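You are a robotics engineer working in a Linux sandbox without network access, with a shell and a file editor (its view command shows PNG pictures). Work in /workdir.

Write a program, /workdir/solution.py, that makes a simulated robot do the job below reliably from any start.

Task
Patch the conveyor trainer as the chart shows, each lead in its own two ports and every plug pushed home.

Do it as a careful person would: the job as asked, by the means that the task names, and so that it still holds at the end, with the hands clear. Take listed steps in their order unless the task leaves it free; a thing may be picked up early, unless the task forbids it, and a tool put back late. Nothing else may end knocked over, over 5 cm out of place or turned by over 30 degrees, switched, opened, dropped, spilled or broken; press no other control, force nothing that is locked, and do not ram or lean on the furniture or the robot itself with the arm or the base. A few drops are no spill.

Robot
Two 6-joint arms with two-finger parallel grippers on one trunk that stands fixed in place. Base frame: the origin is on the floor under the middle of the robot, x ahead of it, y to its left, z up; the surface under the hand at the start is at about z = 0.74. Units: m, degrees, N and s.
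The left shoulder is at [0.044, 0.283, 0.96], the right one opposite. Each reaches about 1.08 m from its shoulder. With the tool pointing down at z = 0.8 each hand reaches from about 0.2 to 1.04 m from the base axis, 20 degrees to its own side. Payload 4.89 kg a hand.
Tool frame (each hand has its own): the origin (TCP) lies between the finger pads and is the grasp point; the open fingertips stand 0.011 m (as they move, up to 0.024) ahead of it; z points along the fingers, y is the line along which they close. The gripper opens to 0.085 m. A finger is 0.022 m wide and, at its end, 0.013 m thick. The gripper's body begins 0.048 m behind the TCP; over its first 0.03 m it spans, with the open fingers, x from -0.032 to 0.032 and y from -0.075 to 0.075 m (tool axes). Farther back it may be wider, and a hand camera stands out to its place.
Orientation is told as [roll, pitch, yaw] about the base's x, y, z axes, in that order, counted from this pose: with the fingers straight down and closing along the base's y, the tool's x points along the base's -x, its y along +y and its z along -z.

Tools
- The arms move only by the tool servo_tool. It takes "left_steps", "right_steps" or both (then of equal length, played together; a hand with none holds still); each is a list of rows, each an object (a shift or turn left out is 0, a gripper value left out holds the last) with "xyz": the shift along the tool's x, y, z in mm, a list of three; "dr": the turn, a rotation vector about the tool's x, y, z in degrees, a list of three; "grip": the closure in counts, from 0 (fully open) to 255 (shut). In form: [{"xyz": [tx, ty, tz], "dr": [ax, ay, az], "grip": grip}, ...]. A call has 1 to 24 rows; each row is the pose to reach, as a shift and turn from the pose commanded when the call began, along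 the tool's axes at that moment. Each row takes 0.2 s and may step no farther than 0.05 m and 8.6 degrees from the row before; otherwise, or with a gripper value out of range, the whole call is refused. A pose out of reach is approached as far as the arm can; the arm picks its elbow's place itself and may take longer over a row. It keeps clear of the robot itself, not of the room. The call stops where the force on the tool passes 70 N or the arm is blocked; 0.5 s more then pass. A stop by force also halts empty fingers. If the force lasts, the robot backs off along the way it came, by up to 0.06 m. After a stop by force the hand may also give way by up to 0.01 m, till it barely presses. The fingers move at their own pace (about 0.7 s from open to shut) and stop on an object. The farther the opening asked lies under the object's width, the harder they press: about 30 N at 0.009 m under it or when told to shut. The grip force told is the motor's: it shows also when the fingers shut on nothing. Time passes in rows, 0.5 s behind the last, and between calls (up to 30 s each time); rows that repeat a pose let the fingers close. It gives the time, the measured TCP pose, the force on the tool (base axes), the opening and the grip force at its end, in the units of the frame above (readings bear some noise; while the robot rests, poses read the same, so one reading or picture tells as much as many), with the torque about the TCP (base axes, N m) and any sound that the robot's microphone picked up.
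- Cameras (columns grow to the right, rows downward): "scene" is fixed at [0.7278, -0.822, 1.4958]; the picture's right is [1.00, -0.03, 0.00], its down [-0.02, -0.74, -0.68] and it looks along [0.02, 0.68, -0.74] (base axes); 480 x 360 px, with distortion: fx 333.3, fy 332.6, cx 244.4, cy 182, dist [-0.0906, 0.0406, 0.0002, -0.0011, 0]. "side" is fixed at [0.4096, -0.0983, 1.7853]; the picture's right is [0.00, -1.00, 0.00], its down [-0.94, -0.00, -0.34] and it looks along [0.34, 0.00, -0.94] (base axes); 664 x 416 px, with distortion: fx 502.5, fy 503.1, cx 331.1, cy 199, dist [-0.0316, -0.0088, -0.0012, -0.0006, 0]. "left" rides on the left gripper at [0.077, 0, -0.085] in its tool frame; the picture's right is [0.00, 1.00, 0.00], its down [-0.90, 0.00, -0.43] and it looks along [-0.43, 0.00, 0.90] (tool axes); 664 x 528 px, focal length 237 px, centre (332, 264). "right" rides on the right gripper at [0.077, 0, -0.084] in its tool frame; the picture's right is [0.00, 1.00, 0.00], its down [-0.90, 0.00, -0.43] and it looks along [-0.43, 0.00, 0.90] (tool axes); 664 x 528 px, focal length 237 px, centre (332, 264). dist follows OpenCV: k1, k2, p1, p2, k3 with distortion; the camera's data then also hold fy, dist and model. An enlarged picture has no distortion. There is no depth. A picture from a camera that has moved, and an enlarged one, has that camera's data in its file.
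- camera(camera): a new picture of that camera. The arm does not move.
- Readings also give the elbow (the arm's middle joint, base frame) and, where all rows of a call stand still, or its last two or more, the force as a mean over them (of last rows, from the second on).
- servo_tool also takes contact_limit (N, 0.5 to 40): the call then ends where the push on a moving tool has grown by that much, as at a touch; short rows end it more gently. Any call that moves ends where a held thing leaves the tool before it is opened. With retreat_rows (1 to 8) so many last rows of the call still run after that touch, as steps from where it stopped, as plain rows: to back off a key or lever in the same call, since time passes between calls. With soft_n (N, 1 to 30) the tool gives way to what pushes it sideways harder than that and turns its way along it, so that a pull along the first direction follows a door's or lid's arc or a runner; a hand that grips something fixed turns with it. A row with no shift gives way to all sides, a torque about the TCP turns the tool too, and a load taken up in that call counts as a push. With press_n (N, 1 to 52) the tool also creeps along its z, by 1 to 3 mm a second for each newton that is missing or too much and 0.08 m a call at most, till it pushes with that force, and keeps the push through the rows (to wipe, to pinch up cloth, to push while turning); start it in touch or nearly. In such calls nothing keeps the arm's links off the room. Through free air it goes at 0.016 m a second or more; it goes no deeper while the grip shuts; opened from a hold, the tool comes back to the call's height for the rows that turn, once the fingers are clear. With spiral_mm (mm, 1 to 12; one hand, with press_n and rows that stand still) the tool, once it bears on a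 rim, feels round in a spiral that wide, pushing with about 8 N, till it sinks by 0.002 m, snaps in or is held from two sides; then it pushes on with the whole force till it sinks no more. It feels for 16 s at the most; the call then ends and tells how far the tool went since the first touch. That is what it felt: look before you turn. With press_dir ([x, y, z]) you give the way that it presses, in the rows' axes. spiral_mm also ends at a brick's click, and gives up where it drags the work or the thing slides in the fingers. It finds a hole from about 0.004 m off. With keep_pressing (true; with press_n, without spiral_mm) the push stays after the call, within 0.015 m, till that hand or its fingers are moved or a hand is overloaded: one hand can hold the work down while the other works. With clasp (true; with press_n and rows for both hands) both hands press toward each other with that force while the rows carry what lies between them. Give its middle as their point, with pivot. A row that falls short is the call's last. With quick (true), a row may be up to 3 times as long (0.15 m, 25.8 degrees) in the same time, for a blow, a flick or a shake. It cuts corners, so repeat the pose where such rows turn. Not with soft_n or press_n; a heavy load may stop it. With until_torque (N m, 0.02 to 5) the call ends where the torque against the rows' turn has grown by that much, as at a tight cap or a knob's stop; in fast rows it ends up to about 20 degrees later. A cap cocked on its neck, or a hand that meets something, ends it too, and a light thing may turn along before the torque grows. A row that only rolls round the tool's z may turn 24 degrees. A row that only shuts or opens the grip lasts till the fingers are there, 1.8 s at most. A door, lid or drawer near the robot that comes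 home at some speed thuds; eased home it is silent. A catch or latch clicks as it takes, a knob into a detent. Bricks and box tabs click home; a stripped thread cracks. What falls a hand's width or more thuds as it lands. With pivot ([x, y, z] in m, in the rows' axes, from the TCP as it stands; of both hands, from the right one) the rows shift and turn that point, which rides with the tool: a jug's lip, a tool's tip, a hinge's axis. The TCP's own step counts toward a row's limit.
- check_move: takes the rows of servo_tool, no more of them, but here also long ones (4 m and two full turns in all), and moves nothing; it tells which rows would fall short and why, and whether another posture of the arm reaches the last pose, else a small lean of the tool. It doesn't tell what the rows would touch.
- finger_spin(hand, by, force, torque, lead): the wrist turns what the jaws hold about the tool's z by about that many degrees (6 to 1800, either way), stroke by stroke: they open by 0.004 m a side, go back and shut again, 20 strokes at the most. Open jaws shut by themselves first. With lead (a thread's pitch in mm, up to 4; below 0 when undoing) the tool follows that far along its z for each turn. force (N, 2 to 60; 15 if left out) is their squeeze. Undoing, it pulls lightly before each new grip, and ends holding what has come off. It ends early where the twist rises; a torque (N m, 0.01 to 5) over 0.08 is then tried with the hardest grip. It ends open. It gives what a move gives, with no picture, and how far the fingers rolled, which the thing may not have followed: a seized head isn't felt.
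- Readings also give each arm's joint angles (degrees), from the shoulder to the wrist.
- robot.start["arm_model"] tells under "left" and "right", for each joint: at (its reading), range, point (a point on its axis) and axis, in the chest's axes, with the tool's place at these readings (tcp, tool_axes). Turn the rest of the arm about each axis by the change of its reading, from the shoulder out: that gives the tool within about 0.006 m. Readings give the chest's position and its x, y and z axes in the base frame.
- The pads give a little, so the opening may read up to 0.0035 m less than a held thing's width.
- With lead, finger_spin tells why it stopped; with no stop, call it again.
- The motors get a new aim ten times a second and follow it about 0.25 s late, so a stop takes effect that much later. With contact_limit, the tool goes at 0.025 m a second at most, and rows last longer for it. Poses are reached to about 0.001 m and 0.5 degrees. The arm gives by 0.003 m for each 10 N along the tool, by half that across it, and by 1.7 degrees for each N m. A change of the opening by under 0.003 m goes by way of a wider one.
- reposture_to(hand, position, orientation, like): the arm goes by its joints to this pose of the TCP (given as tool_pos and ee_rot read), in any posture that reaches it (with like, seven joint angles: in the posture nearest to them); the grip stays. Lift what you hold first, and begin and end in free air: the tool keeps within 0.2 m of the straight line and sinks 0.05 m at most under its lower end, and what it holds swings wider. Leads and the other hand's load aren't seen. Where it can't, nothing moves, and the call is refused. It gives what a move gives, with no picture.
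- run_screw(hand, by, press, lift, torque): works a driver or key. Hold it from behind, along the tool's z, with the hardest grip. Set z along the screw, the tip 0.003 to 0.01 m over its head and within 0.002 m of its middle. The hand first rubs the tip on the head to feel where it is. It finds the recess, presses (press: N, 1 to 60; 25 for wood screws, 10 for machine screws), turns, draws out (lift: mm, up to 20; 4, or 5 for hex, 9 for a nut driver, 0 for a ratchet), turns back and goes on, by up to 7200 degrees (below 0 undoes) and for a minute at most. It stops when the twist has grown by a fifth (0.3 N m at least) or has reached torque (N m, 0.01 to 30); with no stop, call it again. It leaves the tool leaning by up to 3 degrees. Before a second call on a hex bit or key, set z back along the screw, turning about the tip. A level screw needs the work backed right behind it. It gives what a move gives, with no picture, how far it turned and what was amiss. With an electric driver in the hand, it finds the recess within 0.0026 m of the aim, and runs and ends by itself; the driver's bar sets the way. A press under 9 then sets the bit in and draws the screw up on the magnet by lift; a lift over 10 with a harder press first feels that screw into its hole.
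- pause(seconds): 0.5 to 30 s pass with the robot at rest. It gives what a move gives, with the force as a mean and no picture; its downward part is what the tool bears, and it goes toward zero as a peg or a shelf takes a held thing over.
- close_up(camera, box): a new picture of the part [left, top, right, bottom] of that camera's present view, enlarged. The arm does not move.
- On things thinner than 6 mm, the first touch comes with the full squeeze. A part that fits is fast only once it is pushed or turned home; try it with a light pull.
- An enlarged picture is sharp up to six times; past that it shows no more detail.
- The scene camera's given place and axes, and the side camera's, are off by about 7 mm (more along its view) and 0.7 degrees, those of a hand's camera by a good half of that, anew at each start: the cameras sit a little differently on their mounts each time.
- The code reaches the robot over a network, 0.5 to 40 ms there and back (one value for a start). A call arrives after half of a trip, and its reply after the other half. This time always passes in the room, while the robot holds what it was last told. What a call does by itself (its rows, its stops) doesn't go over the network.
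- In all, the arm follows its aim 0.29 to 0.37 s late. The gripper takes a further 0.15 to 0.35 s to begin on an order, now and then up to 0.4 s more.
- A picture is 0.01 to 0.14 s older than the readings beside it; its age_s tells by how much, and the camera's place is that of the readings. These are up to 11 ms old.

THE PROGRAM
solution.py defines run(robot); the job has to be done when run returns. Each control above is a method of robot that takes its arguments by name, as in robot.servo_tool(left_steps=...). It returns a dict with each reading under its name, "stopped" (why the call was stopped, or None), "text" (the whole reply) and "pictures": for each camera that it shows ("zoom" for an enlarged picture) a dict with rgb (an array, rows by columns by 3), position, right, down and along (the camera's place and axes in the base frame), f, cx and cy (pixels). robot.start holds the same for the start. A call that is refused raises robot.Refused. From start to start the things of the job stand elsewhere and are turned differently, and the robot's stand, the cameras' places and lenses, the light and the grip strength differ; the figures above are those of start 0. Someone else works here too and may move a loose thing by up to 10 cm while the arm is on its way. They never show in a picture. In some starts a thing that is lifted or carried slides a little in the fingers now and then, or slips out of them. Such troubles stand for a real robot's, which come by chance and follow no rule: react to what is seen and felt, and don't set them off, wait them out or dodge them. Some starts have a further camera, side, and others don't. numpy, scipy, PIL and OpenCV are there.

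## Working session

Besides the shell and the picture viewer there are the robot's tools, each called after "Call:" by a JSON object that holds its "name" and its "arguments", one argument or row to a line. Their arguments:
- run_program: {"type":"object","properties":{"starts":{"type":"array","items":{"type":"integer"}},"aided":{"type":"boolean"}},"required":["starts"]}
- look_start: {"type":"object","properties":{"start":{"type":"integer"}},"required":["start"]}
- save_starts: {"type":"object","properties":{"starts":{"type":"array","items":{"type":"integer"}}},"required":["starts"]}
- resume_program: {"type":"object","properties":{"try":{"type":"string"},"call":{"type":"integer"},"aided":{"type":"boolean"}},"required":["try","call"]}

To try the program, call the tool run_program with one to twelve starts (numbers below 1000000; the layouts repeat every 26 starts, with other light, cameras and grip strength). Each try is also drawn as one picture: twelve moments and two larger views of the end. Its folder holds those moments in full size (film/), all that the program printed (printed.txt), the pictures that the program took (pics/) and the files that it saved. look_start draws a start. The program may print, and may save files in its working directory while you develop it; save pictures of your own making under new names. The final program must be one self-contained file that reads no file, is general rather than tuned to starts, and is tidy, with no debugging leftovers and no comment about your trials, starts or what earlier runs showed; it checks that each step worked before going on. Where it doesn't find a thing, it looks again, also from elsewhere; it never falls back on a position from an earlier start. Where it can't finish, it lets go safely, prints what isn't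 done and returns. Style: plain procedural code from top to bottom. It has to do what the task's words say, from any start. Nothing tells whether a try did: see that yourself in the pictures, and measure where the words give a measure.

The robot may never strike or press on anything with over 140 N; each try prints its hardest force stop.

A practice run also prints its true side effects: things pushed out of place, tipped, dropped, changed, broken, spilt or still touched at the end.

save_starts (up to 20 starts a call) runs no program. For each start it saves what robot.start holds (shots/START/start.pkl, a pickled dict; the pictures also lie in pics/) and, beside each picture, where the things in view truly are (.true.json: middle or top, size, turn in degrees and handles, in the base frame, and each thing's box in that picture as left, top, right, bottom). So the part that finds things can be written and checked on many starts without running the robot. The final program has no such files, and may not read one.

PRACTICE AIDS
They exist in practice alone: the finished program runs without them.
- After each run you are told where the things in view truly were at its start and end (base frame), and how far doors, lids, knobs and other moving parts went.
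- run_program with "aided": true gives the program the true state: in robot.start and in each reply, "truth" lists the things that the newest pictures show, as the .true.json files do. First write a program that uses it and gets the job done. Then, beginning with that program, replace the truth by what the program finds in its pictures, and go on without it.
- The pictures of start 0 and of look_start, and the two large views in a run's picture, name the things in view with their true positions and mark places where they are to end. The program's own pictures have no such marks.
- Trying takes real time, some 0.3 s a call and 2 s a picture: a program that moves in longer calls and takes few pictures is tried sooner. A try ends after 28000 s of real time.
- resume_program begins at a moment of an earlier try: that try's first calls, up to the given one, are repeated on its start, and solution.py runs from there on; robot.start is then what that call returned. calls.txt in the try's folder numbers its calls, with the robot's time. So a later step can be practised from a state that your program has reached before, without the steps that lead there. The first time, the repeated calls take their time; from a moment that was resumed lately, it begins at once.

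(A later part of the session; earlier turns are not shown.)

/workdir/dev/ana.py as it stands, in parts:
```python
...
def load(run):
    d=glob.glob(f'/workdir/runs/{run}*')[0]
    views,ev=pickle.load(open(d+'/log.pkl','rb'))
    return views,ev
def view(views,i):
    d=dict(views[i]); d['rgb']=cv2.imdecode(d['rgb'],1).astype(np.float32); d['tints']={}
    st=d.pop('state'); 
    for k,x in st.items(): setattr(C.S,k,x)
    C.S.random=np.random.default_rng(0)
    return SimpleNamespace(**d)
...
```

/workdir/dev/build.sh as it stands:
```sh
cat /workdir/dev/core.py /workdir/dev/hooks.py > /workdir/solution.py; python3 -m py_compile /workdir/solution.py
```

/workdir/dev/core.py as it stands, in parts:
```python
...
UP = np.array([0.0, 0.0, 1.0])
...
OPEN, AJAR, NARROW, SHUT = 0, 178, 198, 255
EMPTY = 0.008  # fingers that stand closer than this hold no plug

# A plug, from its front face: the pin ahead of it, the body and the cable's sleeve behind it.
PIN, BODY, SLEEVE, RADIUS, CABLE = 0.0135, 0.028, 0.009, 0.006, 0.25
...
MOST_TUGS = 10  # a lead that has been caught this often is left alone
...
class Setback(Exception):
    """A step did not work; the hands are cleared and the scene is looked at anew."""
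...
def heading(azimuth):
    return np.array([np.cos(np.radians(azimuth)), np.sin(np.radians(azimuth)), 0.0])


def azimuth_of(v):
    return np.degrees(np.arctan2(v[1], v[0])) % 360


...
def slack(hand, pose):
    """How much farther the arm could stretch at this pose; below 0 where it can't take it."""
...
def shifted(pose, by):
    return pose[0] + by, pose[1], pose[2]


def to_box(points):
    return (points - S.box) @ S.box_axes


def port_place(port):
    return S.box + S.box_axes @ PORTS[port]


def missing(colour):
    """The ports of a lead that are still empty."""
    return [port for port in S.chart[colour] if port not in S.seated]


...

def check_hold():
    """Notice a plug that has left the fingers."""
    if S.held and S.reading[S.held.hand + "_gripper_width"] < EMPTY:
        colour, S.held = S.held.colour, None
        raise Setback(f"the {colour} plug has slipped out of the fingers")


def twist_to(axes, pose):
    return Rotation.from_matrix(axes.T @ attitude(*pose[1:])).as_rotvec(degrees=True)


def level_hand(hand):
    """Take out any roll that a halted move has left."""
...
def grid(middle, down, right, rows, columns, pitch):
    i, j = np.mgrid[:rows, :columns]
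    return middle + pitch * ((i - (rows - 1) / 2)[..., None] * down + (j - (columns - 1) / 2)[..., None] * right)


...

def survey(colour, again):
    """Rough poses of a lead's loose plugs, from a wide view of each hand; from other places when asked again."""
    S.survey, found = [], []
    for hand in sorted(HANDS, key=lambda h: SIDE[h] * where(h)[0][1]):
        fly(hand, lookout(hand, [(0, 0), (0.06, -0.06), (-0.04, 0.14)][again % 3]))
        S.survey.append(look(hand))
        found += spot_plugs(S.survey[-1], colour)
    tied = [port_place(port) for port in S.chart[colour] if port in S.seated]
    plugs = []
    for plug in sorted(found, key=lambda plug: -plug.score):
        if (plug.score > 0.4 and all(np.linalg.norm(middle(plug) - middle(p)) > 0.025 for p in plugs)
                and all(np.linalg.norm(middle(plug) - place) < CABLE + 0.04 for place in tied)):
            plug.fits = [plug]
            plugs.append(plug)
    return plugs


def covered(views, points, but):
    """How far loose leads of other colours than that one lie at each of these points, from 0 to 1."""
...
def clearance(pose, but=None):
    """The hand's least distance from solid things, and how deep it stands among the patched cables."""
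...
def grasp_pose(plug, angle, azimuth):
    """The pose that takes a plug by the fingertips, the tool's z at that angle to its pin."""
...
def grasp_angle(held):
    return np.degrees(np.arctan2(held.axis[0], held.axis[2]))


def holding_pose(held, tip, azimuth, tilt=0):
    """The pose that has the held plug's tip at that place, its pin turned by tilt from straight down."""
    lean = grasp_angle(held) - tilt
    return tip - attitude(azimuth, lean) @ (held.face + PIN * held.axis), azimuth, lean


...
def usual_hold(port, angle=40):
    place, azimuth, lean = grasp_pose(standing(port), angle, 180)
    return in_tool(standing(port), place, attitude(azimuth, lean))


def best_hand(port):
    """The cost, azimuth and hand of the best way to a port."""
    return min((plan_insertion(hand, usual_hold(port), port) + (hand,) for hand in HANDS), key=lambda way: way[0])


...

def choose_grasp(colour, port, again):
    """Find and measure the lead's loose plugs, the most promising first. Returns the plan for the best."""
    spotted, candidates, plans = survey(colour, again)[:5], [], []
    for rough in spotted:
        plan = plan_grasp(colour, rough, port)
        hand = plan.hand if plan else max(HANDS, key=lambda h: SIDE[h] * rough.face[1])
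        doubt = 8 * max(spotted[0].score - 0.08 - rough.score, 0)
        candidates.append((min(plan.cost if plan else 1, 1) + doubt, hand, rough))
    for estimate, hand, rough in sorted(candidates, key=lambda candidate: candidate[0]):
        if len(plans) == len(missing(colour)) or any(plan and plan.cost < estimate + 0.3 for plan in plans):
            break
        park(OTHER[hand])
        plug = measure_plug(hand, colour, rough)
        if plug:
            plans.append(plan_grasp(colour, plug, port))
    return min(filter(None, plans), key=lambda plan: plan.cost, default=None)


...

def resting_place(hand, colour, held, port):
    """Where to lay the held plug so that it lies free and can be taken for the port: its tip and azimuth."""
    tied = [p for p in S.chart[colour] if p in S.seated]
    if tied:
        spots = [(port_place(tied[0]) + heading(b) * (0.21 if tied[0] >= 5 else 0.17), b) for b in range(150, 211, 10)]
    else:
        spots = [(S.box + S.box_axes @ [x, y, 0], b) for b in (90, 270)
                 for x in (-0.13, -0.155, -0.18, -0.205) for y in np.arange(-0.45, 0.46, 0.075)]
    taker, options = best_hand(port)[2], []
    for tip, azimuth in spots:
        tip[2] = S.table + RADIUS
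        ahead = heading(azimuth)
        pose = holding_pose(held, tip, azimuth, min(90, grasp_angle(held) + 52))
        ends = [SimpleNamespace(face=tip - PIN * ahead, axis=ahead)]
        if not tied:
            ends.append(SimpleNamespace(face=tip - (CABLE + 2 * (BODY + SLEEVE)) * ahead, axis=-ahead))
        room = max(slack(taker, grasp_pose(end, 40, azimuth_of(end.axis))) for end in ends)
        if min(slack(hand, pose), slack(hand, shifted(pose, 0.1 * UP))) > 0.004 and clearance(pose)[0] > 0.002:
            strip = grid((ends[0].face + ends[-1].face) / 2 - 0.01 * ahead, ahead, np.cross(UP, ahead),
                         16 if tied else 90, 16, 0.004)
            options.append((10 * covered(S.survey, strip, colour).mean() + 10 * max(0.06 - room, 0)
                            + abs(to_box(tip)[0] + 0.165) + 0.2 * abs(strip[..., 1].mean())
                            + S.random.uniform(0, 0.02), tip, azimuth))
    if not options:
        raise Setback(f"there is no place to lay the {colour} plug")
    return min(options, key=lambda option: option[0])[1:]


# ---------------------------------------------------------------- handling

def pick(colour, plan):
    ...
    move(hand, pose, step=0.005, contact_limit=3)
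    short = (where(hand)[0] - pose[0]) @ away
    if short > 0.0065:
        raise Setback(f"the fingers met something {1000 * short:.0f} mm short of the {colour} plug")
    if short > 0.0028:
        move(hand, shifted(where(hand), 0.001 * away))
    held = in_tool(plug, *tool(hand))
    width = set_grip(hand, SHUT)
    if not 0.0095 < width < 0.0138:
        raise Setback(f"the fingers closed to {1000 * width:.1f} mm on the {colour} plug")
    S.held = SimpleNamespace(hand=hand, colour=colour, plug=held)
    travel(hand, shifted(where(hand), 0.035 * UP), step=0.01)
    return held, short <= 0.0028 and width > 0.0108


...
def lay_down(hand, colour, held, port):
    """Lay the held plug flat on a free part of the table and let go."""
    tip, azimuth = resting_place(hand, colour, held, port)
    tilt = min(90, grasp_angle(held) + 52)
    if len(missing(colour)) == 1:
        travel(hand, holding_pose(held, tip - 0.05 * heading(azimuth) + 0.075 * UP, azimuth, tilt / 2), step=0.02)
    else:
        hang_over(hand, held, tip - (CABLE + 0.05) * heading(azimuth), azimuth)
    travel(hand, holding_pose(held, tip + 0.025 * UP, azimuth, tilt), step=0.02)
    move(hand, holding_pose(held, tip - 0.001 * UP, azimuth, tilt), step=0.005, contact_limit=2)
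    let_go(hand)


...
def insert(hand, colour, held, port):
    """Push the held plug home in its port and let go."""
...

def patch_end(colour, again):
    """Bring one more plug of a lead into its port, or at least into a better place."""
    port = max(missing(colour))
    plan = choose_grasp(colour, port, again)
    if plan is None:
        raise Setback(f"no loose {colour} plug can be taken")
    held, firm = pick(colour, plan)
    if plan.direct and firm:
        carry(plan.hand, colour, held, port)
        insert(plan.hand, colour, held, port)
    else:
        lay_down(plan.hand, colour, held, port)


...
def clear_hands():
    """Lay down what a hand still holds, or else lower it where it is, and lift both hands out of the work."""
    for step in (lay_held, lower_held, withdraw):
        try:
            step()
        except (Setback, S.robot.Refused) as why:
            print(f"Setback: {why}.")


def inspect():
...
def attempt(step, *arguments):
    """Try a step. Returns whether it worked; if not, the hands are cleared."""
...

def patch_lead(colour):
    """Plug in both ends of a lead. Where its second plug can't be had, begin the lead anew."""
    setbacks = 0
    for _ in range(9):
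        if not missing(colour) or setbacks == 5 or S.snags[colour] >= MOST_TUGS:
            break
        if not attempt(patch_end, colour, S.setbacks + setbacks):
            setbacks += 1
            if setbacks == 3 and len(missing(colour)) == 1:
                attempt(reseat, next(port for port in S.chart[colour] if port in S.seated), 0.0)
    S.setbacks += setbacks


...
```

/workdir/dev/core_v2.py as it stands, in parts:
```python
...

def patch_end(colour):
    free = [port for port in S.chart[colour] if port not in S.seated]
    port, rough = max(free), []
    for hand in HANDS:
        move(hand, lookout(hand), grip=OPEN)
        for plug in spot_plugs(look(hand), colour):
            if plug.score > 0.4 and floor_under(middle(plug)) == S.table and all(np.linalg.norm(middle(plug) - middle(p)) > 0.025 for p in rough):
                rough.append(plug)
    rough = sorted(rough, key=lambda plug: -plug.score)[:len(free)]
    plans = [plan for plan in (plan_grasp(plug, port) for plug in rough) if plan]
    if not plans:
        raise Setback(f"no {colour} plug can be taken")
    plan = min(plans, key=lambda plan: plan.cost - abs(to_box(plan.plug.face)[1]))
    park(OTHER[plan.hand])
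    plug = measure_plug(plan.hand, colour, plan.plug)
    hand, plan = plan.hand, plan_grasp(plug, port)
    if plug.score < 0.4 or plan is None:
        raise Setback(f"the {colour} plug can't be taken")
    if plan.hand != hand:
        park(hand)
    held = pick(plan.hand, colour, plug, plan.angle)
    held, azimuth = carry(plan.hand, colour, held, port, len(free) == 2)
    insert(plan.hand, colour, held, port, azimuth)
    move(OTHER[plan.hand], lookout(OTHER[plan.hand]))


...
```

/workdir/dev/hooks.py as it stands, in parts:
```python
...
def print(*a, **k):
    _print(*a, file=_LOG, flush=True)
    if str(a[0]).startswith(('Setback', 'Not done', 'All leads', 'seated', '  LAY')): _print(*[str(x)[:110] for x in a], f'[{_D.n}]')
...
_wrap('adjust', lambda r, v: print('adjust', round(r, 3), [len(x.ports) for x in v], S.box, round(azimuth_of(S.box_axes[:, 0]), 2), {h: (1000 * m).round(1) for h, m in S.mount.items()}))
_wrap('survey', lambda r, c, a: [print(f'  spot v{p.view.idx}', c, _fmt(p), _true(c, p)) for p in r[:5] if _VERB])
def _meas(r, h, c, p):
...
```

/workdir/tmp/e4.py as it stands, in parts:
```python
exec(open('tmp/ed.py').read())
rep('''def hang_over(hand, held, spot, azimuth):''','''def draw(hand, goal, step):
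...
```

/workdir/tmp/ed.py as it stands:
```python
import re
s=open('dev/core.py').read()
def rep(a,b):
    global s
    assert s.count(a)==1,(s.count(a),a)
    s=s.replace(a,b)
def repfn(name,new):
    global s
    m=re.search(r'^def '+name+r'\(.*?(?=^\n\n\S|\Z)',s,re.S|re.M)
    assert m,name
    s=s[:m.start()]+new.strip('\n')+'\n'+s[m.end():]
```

View /workdir/tmp/m.png

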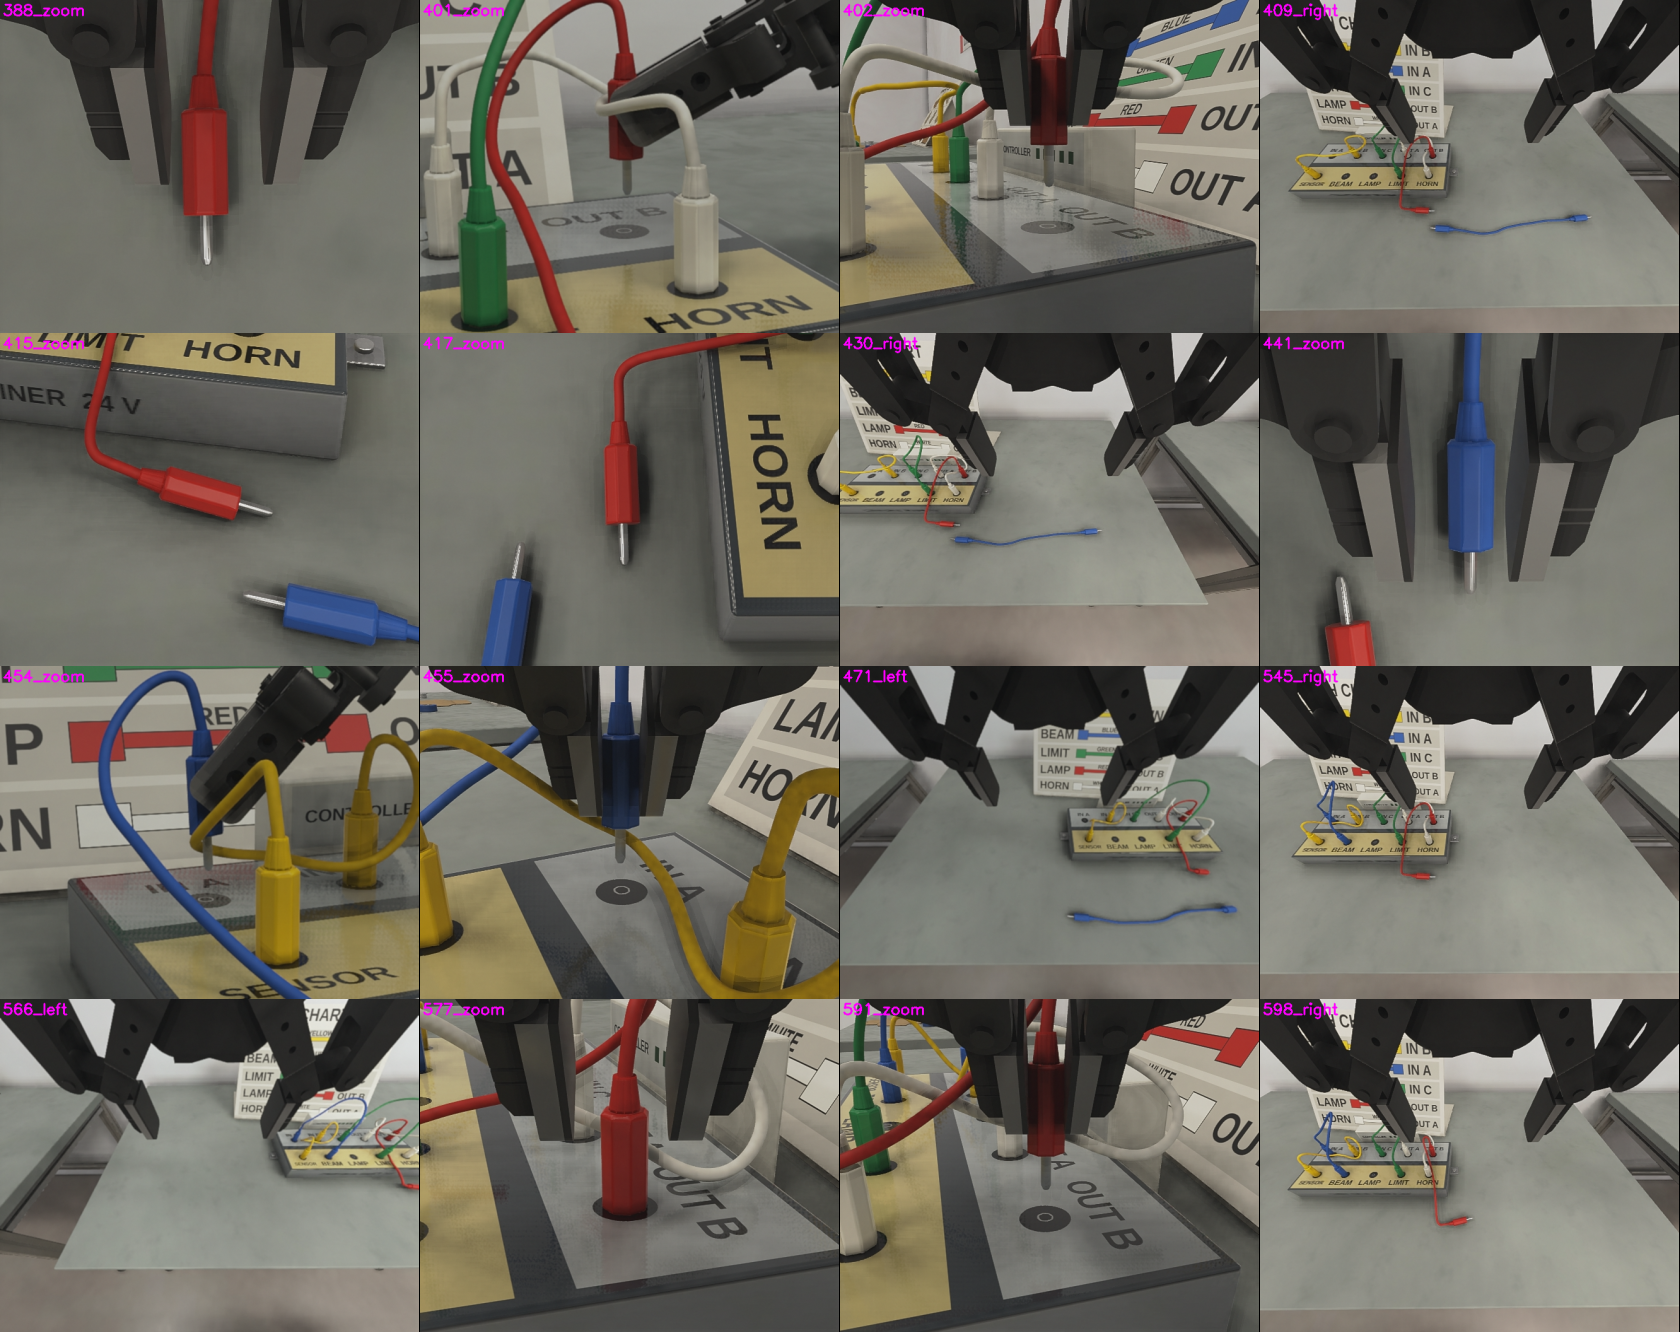

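```bash
cd /workdir && cat > tmp/e5.py <<'E'
exec(open('tmp/ed.py').read())
repfn('check_hold','''
def check_hold():
    """Notice a plug whose body has slid from between the pads, or that has left the fingers."""
    grasp = S.held
    width = S.reading[grasp.hand + "_gripper_width"] if grasp else np.inf
    if width < EMPTY:
        S.held = None
        raise Setback(f"the {grasp.colour} plug has slipped out of the fingers")
    if width < THIN and not grasp.slid:
        grasp.slid = True
        raise Setback(f"the {grasp.colour} plug has slid in the fingers")
''')
rep('''EMPTY = 0.008  # fingers that stand closer than this hold no plug
''','''EMPTY, THIN, THICK = 0.001, 0.0095, 0.0138  # a plug's body reads between the last two openings
''')
rep('if not 0.0095 < width < 0.0138:','if not THIN < width < THICK:')
rep('S.held = SimpleNamespace(hand=hand, colour=colour, plug=held)','S.held = SimpleNamespace(hand=hand, colour=colour, plug=held, slid=False)')
repfn('resting_place','''
def resting_place(hand, colour, held, port):
    """Where to lay the held plug so that it lies free and can be taken for the port: its tip, azimuth and tilt."""
    tied = [p for p in S.chart[colour] if p in S.seated]
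    if tied:
        spots = [(port_place(tied[0]) + heading(b) * (0.21 if tied[0] >= 5 else 0.17), b, tilt)
                 for b in range(150, 211, 10) for tilt in (75, 60)]
    else:
        spots = [(S.box + S.box_axes @ [x, y, 0], b, min(90, grasp_angle(held) + 52)) for b in (90, 270)
                 for x in (-0.13, -0.155, -0.18, -0.205) for y in np.arange(-0.45, 0.46, 0.075)]
    taker, options = best_hand(port)[2], []
    for tip, azimuth, tilt in spots:
        tip[2] = S.table + RADIUS
        ahead = heading(azimuth)
        pose = holding_pose(held, tip, azimuth, tilt)
        ends = [SimpleNamespace(face=tip - PIN * ahead, axis=ahead)]
        if not tied:
            ends.append(SimpleNamespace(face=tip - (CABLE + 2 * (BODY + SLEEVE)) * ahead, axis=-ahead))
        room = max(slack(taker, grasp_pose(end, 40, azimuth_of(end.axis))) for end in ends)
        if min(slack(hand, pose), slack(hand, shifted(pose, 0.1 * UP))) > 0.004 and clearance(pose)[0] > 0.002:
            strip = grid((ends[0].face + ends[-1].face) / 2 - 0.01 * ahead, ahead, np.cross(UP, ahead),
                         16 if tied else 90, 16, 0.004)
            options.append((10 * covered(S.survey, strip, colour).mean() + 10 * max(0.06 - room, 0)
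                            + abs(to_box(tip)[0] + 0.165) + 0.2 * abs(strip[..., 1].mean()) - tilt / 100
                            + S.random.uniform(0, 0.02), tip, azimuth, tilt))
    if not options:
        raise Setback(f"there is no place to lay the {colour} plug")
    return min(options, key=lambda option: option[0])[1:]
''')
rep('''    tip, azimuth = resting_place(hand, colour, held, port)
    tilt = min(90, grasp_angle(held) + 52)
''','''    tip, azimuth, tilt = resting_place(hand, colour, held, port)
''')
rep('"""Lay the held plug flat on a free part','"""Lay the held plug on a free part')
repfn('patch_lead','''
def patch_lead(colour):
    """Plug in both ends of a lead. Where its second plug can't be had, begin the lead anew."""
    in_a_row = 0
    for _ in range(9):
        if not missing(colour) or in_a_row == 4 or S.snags[colour] >= MOST_TUGS:
            break
        in_a_row = 0 if attempt(patch_end, colour) else in_a_row + 1
        if in_a_row == 3 and len(missing(colour)) == 1:
            attempt(reseat, next(port for port in S.chart[colour] if port in S.seated), 0.0)
            in_a_row = 0
''')
rep('def patch_end(colour, again):','def patch_end(colour):')
rep('choose_grasp(colour, port, again)\n    if plan is None','choose_grasp(colour, port)\n    if plan is None')
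rep('def choose_grasp(colour, port, again):','def choose_grasp(colour, port):')
rep('survey(colour, again)[:5]','survey(colour)[:5]')
rep('def survey(colour, again):','def survey(colour):')
rep('from other places when asked again."""','from other places after a setback."""')
rep('(-0.04, 0.14)][again % 3]','(-0.04, 0.14)][S.setbacks % 3]')
rep('''        print(f"Setback: {why}.")
        clear_hands()''','''        print(f"Setback: {why}.")
        S.setbacks += 1
        clear_hands()''')
open('dev/core.py','w').write(s)
E
python3 tmp/e5.py && sed -i "s/_wrap('survey', lambda r, c, a:/_wrap('survey', lambda r, c:/" dev/hooks.py && cat > tmp/c3.py <<'E'
import sys; sys.path.insert(0,'dev')
from ana import *
S=C.S
views,ev=load('025_start24'); v=view(views,10); S.survey=[]
for bx in (0.84,0.89):
  for by in (-0.1,0,0.1):
    S.box=np.array([bx,by,0.7765]); S.box_axes=np.eye(3); out=[]
    S.seated={}
    for col,(a,b) in S.chart.items():
        S.seated[b]=col
        for hand in C.HANDS:
            r=[]
            for ang in (40,50,60):
                held=C.usual_hold(a,ang)
                C.covered=lambda *a: np.zeros(3)
                try: t,az,tilt=C.resting_place(hand,col,held,a); r.append(f'{az}/{tilt}')
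                except C.Setback: r.append('-')
            out.append(f'{col[0]}{hand[0]}:'+','.join(r))
        S.seated[a]=col
    print(bx,by,' '.join(out))
E
python3 tmp/c3.py
```

```text
0.84 -0.1 wl:-,180/60,160/75 wr:210/75,210/75,210/75 gl:190/60,200/60,200/75 gr:210/75,210/75,210/75 yl:210/60,210/75,210/75 yr:210/75,210/75,210/75 rl:-,-,180/60 rr:210/75,210/75,210/75 bl:210/75,210/75,210/75 br:210/60,210/75,210/75
0.84 0 wl:200/60,190/75,210/75 wr:210/75,210/75,210/75 gl:210/75,210/75,210/75 gr:210/75,210/75,210/75 yl:210/75,210/75,210/75 yr:210/60,210/75,210/75 rl:170/60,190/60,180/75 rr:210/75,210/75,210/75 bl:210/75,210/75,210/75 br:210/60,210/60,210/75
0.84 0.1 wl:210/75,210/75,210/75 wr:210/60,210/75,210/75 gl:210/75,210/75,210/75 gr:210/60,210/60,210/75 yl:210/75,210/75,210/75 yr:-,210/60,210/75 rl:210/60,210/75,210/75 rr:210/75,210/75,210/75 bl:210/75,210/75,210/75 br:-,-,210/60
0.89 -0.1 wl:-,-,180/60 wr:210/75,210/75,210/75 gl:-,180/60,160/75 gr:210/60,210/75,210/75 yl:180/60,200/60,190/75 yr:210/60,210/75,210/75 rl:-,-,150/60 rr:210/75,210/75,210/75 bl:210/60,190/75,210/75 br:210/60,210/60,210/75
0.89 0 wl:160/60,190/60,180/75 wr:210/60,210/75,210/75 gl:200/60,210/60,210/75 gr:210/60,210/75,210/75 yl:210/60,210/75,210/75 yr:210/60,210/60,210/75 rl:-,160/60,190/60 rr:210/75,210/75,210/75 bl:210/75,210/75,210/75 br:-,210/60,210/60
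0.89 0.1 wl:210/60,200/75,210/75 wr:210/60,210/60,210/75 gl:210/60,210/75,210/75 gr:-,210/60,210/75 yl:210/75,210/75,210/75 yr:-,-,210/60 rl:180/60,200/60,200/75 rr:210/60,210/75,210/75 bl:210/75,210/75,210/75 br:-,-,210/60
```

```bash
cd /workdir && sh dev/build.sh && cat >> solution.py <<'E'

_pick = pick; _done = set()
def pick(colour, plan):
    held, firm = _pick(colour, plan)
    if len(missing(colour)) == 1 and colour not in _done and plan.plug.fits:
        _done.add(colour); firm = False
    return held, firm
E
python3 -m py_compile solution.py
```

```text
(no output)
```

Call:
{"name": "run_program", "arguments": {
  "starts": [63,58,53,60],
  "aided": true
}}

```text
start 63: the program ran to its end; ended at 963 s after 478 calls; force stops 0; side effects: none; picture: runs/027_start63/film.png
truly, at the start (base frame, m): yellow lead middle [0.621, 0.149, 0.743]; yellow plug middle [0.633, 0.297, 0.746], turned 176.0 degrees; yellow plug middle [0.609, 0.001, 0.746], turned 176.0 degrees; blue lead middle [0.722, -0.314, 0.744]; blue plug middle [0.751, -0.17, 0.746], turned 164.0 degrees; blue plug middle [0.724, -0.462, 0.746], turned 5.0 degrees; green lead middle [0.724, 0.283, 0.743]; green plug middle [0.76, 0.427, 0.746], turned 167.0 degrees; green plug middle [0.688, 0.139, 0.746], turned 167.0 degrees; red lead middle [0.728, -0.27, 0.743]; red plug middle [0.685, -0.13, 0.746], turned -170.0 degrees; red plug middle [0.779, -0.408, 0.746], turned -162.0 degrees; white lead middle [0.749, 0.141, 0.743]; white plug middle [0.782, 0.286, 0.746], turned 168.0 degrees; white plug middle [0.717, -0.004, 0.746], turned 168.0 degrees
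truly, at the end (base frame, m): yellow lead middle [0.837, 0.058, 0.832]; yellow plug middle [0.871, 0.064, 0.788], turned -56.0 degrees; yellow plug middle [0.809, 0.128, 0.788], turned -158.0 degrees; blue lead middle [0.866, 0.073, 0.849]; blue plug middle [0.871, 0.128, 0.788], turned -110.0 degrees; blue plug middle [0.809, 0.064, 0.788], turned -93.0 degrees; green lead middle [0.86, -0.052, 0.859]; green plug middle [0.871, 0.0, 0.788], turned -56.0 degrees; green plug middle [0.809, -0.064, 0.788], turned -155.0 degrees; red lead middle [0.842, -0.067, 0.845]; red plug middle [0.871, -0.128, 0.788], turned 67.0 degrees; red plug middle [0.808, 0.0, 0.788], turned 120.0 degrees; white lead middle [0.878, -0.109, 0.82]; white plug middle [0.871, -0.064, 0.788], turned -55.0 degrees; white plug middle [0.809, -0.128, 0.788], turned -136.0 degrees
  LAY DOWN call 69 [69]
Setback: the green plug has slipped out of the fingers. [118]
  LAY DOWN call 168 [168]
  LAY DOWN call 248 [248]
Setback: the yellow plug has slipped out of the fingers. [249]
  LAY DOWN call 323 [323]
  LAY DOWN call 371 [371]
  LAY DOWN call 425 [425]
All leads are patched as the chart shows. [478]
seated 10 real 1267 cpu 58 [478]

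start 58: the program ran to its end; ended at 946 s after 454 calls; force stops 0; side effects: none; picture: runs/027_start58/film.png
truly, at the start (base frame, m): yellow lead middle [0.662, 0.116, 0.743]; yellow plug middle [0.659, 0.264, 0.746], turned -178.0 degrees; yellow plug middle [0.665, -0.033, 0.746], turned -178.0 degrees; blue lead middle [0.692, -0.264, 0.743]; blue plug middle [0.679, -0.116, 0.746], turned -174.0 degrees; blue plug middle [0.705, -0.412, 0.746], turned -174.0 degrees; green lead middle [0.729, 0.082, 0.743]; green plug middle [0.738, 0.23, 0.746], turned 177.0 degrees; green plug middle [0.719, -0.066, 0.746], turned 177.0 degrees; red lead middle [0.804, -0.371, 0.743]; red plug middle [0.778, -0.225, 0.746], turned -169.0 degrees; red plug middle [0.831, -0.517, 0.746], turned -169.0 degrees; white lead middle [0.764, 0.158, 0.743]; white plug middle [0.742, 0.304, 0.746], turned -171.0 degrees; white plug middle [0.787, 0.011, 0.746], turned -171.0 degrees
truly, at the end (base frame, m): yellow lead middle [0.887, -0.042, 0.828]; yellow plug middle [0.859, 0.028, 0.788], turned 19.0 degrees; yellow plug middle [0.921, -0.036, 0.788], turned 125.0 degrees; blue lead middle [0.915, -0.03, 0.847]; blue plug middle [0.859, -0.036, 0.788], turned 28.0 degrees; blue plug middle [0.921, 0.029, 0.788], turned 115.0 degrees; green lead middle [0.907, -0.156, 0.857]; green plug middle [0.859, -0.164, 0.788], turned 10.0 degrees; green plug middle [0.921, -0.099, 0.788], turned 126.0 degrees; red lead middle [0.915, -0.156, 0.851]; red plug middle [0.859, -0.1, 0.788], turned 5.0 degrees; red plug middle [0.921, -0.228, 0.788], turned -114.0 degrees; white lead middle [0.897, -0.163, 0.833]; white plug middle [0.921, -0.164, 0.788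], turned 56.0 degrees; white plug middle [0.859, -0.228, 0.788], turned 139.0 degrees
  LAY DOWN call 70 [70]
  LAY DOWN call 149 [149]
  LAY DOWN call 227 [227]
  LAY DOWN call 307 [307]
  LAY DOWN call 355 [355]
  LAY DOWN call 409 [409]
All leads are patched as the chart shows. [454]
seated 10 real 1243 cpu 53 [454]

start 53: the program ran to its end; ended at 890 s after 429 calls; force stops 0; side effects: none; picture: runs/027_start53/film.png
truly, at the start (base frame, m): yellow lead middle [0.633, 0.137, 0.743]; yellow plug middle [0.645, 0.285, 0.746], turned 175.0 degrees; yellow plug middle [0.62, -0.011, 0.746], turned 175.0 degrees; blue lead middle [0.611, -0.256, 0.743]; blue plug middle [0.604, -0.107, 0.746], turned -177.0 degrees; blue plug middle [0.617, -0.404, 0.746], turned -177.0 degrees; green lead middle [0.65, 0.068, 0.743]; green plug middle [0.652, 0.217, 0.746], turned 180.0 degrees; green plug middle [0.648, -0.08, 0.746], turned 180.0 degrees; red lead middle [0.748, -0.312, 0.743]; red plug middle [0.701, -0.172, 0.746], turned -161.0 degrees; red plug middle [0.796, -0.453, 0.746], turned -161.0 degrees; white lead middle [0.698, 0.196, 0.743]; white plug middle [0.68, 0.344, 0.746], turned -172.0 degrees; white plug middle [0.717, 0.049, 0.746], turned -172.0 degrees
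truly, at the end (base frame, m): yellow lead middle [0.836, 0.007, 0.827]; yellow plug middle [0.809, 0.078, 0.788], turned 12.0 degrees; yellow plug middle [0.871, 0.014, 0.788], turned 126.0 degrees; blue lead middle [0.854, 0.02, 0.857]; blue plug middle [0.809, 0.014, 0.788], turned 10.0 degrees; blue plug middle [0.871, 0.078, 0.788], turned 105.0 degrees; green lead middle [0.86, -0.111, 0.851]; green plug middle [0.809, -0.114, 0.788], turned 8.0 degrees; green plug middle [0.871, -0.05, 0.788], turned 126.0 degrees; red lead middle [0.838, -0.114, 0.832]; red plug middle [0.808, -0.05, 0.788], turned -43.0 degrees; red plug middle [0.871, -0.178, 0.788], turned -105.0 degrees; white lead middle [0.878, -0.159, 0.824]; white plug middle [0.871, -0.114, 0.788], turned -56.0 degrees; white plug middle [0.809, -0.178, 0.788], turned -131.0 degrees
  LAY DOWN call 68 [68]
  LAY DOWN call 146 [146]
  LAY DOWN call 224 [224]
  LAY DOWN call 305 [305]
  LAY DOWN call 385 [385]
All leads are patched as the chart shows. [429]
seated 10 real 1128 cpu 56 [429]

start 60: the program ran to its end; ended at 944 s after 467 calls; force stops 0; side effects: none; picture: runs/027_start60/film.png
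truly, at the start (base frame, m): yellow lead middle [0.711, 0.287, 0.743]; yellow plug middle [0.706, 0.435, 0.746], turned 180.0 degrees; yellow plug middle [0.703, 0.14, 0.747], turned -165.0 degrees; blue lead middle [0.644, -0.179, 0.743]; blue plug middle [0.634, -0.031, 0.746], turned -176.0 degrees; blue plug middle [0.653, -0.327, 0.746], turned -176.0 degrees; green lead middle [0.731, 0.186, 0.746]; green plug middle [0.786, 0.323, 0.746], turned 164.0 degrees; green plug middle [0.66, 0.055, 0.746], turned -35.0 degrees; red lead middle [0.731, -0.209, 0.743]; red plug middle [0.741, -0.061, 0.746], turned 176.0 degrees; red plug middle [0.721, -0.357, 0.746], turned 177.0 degrees; white lead middle [0.715, 0.171, 0.744]; white plug middle [0.72, 0.319, 0.747], turned -92.0 degrees; white plug middle [0.711, 0.022, 0.746], turned 177.0 degrees
truly, at the end (base frame, m): yellow lead middle [0.838, 0.063, 0.83]; yellow plug middle [0.809, 0.128, 0.788], turned 131.0 degrees; yellow plug middle [0.871, 0.064, 0.788], turned 36.0 degrees; blue lead middle [0.857, 0.07, 0.856]; blue plug middle [0.871, 0.128, 0.788], turned -66.0 degrees; blue plug middle [0.809, 0.064, 0.788], turned -175.0 degrees; green lead middle [0.861, -0.053, 0.854]; green plug middle [0.809, -0.064, 0.788], turned -42.0 degrees; green plug middle [0.871, 0.0, 0.788], turned -143.0 degrees; red lead middle [0.842, -0.067, 0.838]; red plug middle [0.808, 0.0, 0.788], turned -42.0 degrees; red plug middle [0.871, -0.128, 0.788], turned -114.0 degrees; white lead middle [0.88, -0.106, 0.826]; white plug middle [0.809, -0.128, 0.788], turned 44.0 degrees; white plug middle [0.871, -0.064, 0.788], turned 126.0 degrees
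  LAY DOWN call 68 [68]
  LAY DOWN call 147 [147]
  LAY DOWN call 226 [226]
Setback: the red plug has slipped out of the fingers. [275]
  LAY DOWN call 325 [325]
Setback: the blue plug has slid in the fingers. [373]
  LAY DOWN call 373 [373]
Setback: the blue plug has slipped out of the fingers. [374]
  LAY DOWN call 423 [423]
All leads are patched as the chart shows. [467]
seated 10 real 1205 cpu 57 [467]
```

```bash
cd /workdir && cp dev/core.py solution.py && cp solution.py dev/final_v2.py && python3 -m py_compile solution.py && awk 'length>120' solution.py; grep -n "open(\|pickle\|truth" solution.py
```

```text
(no output)
```

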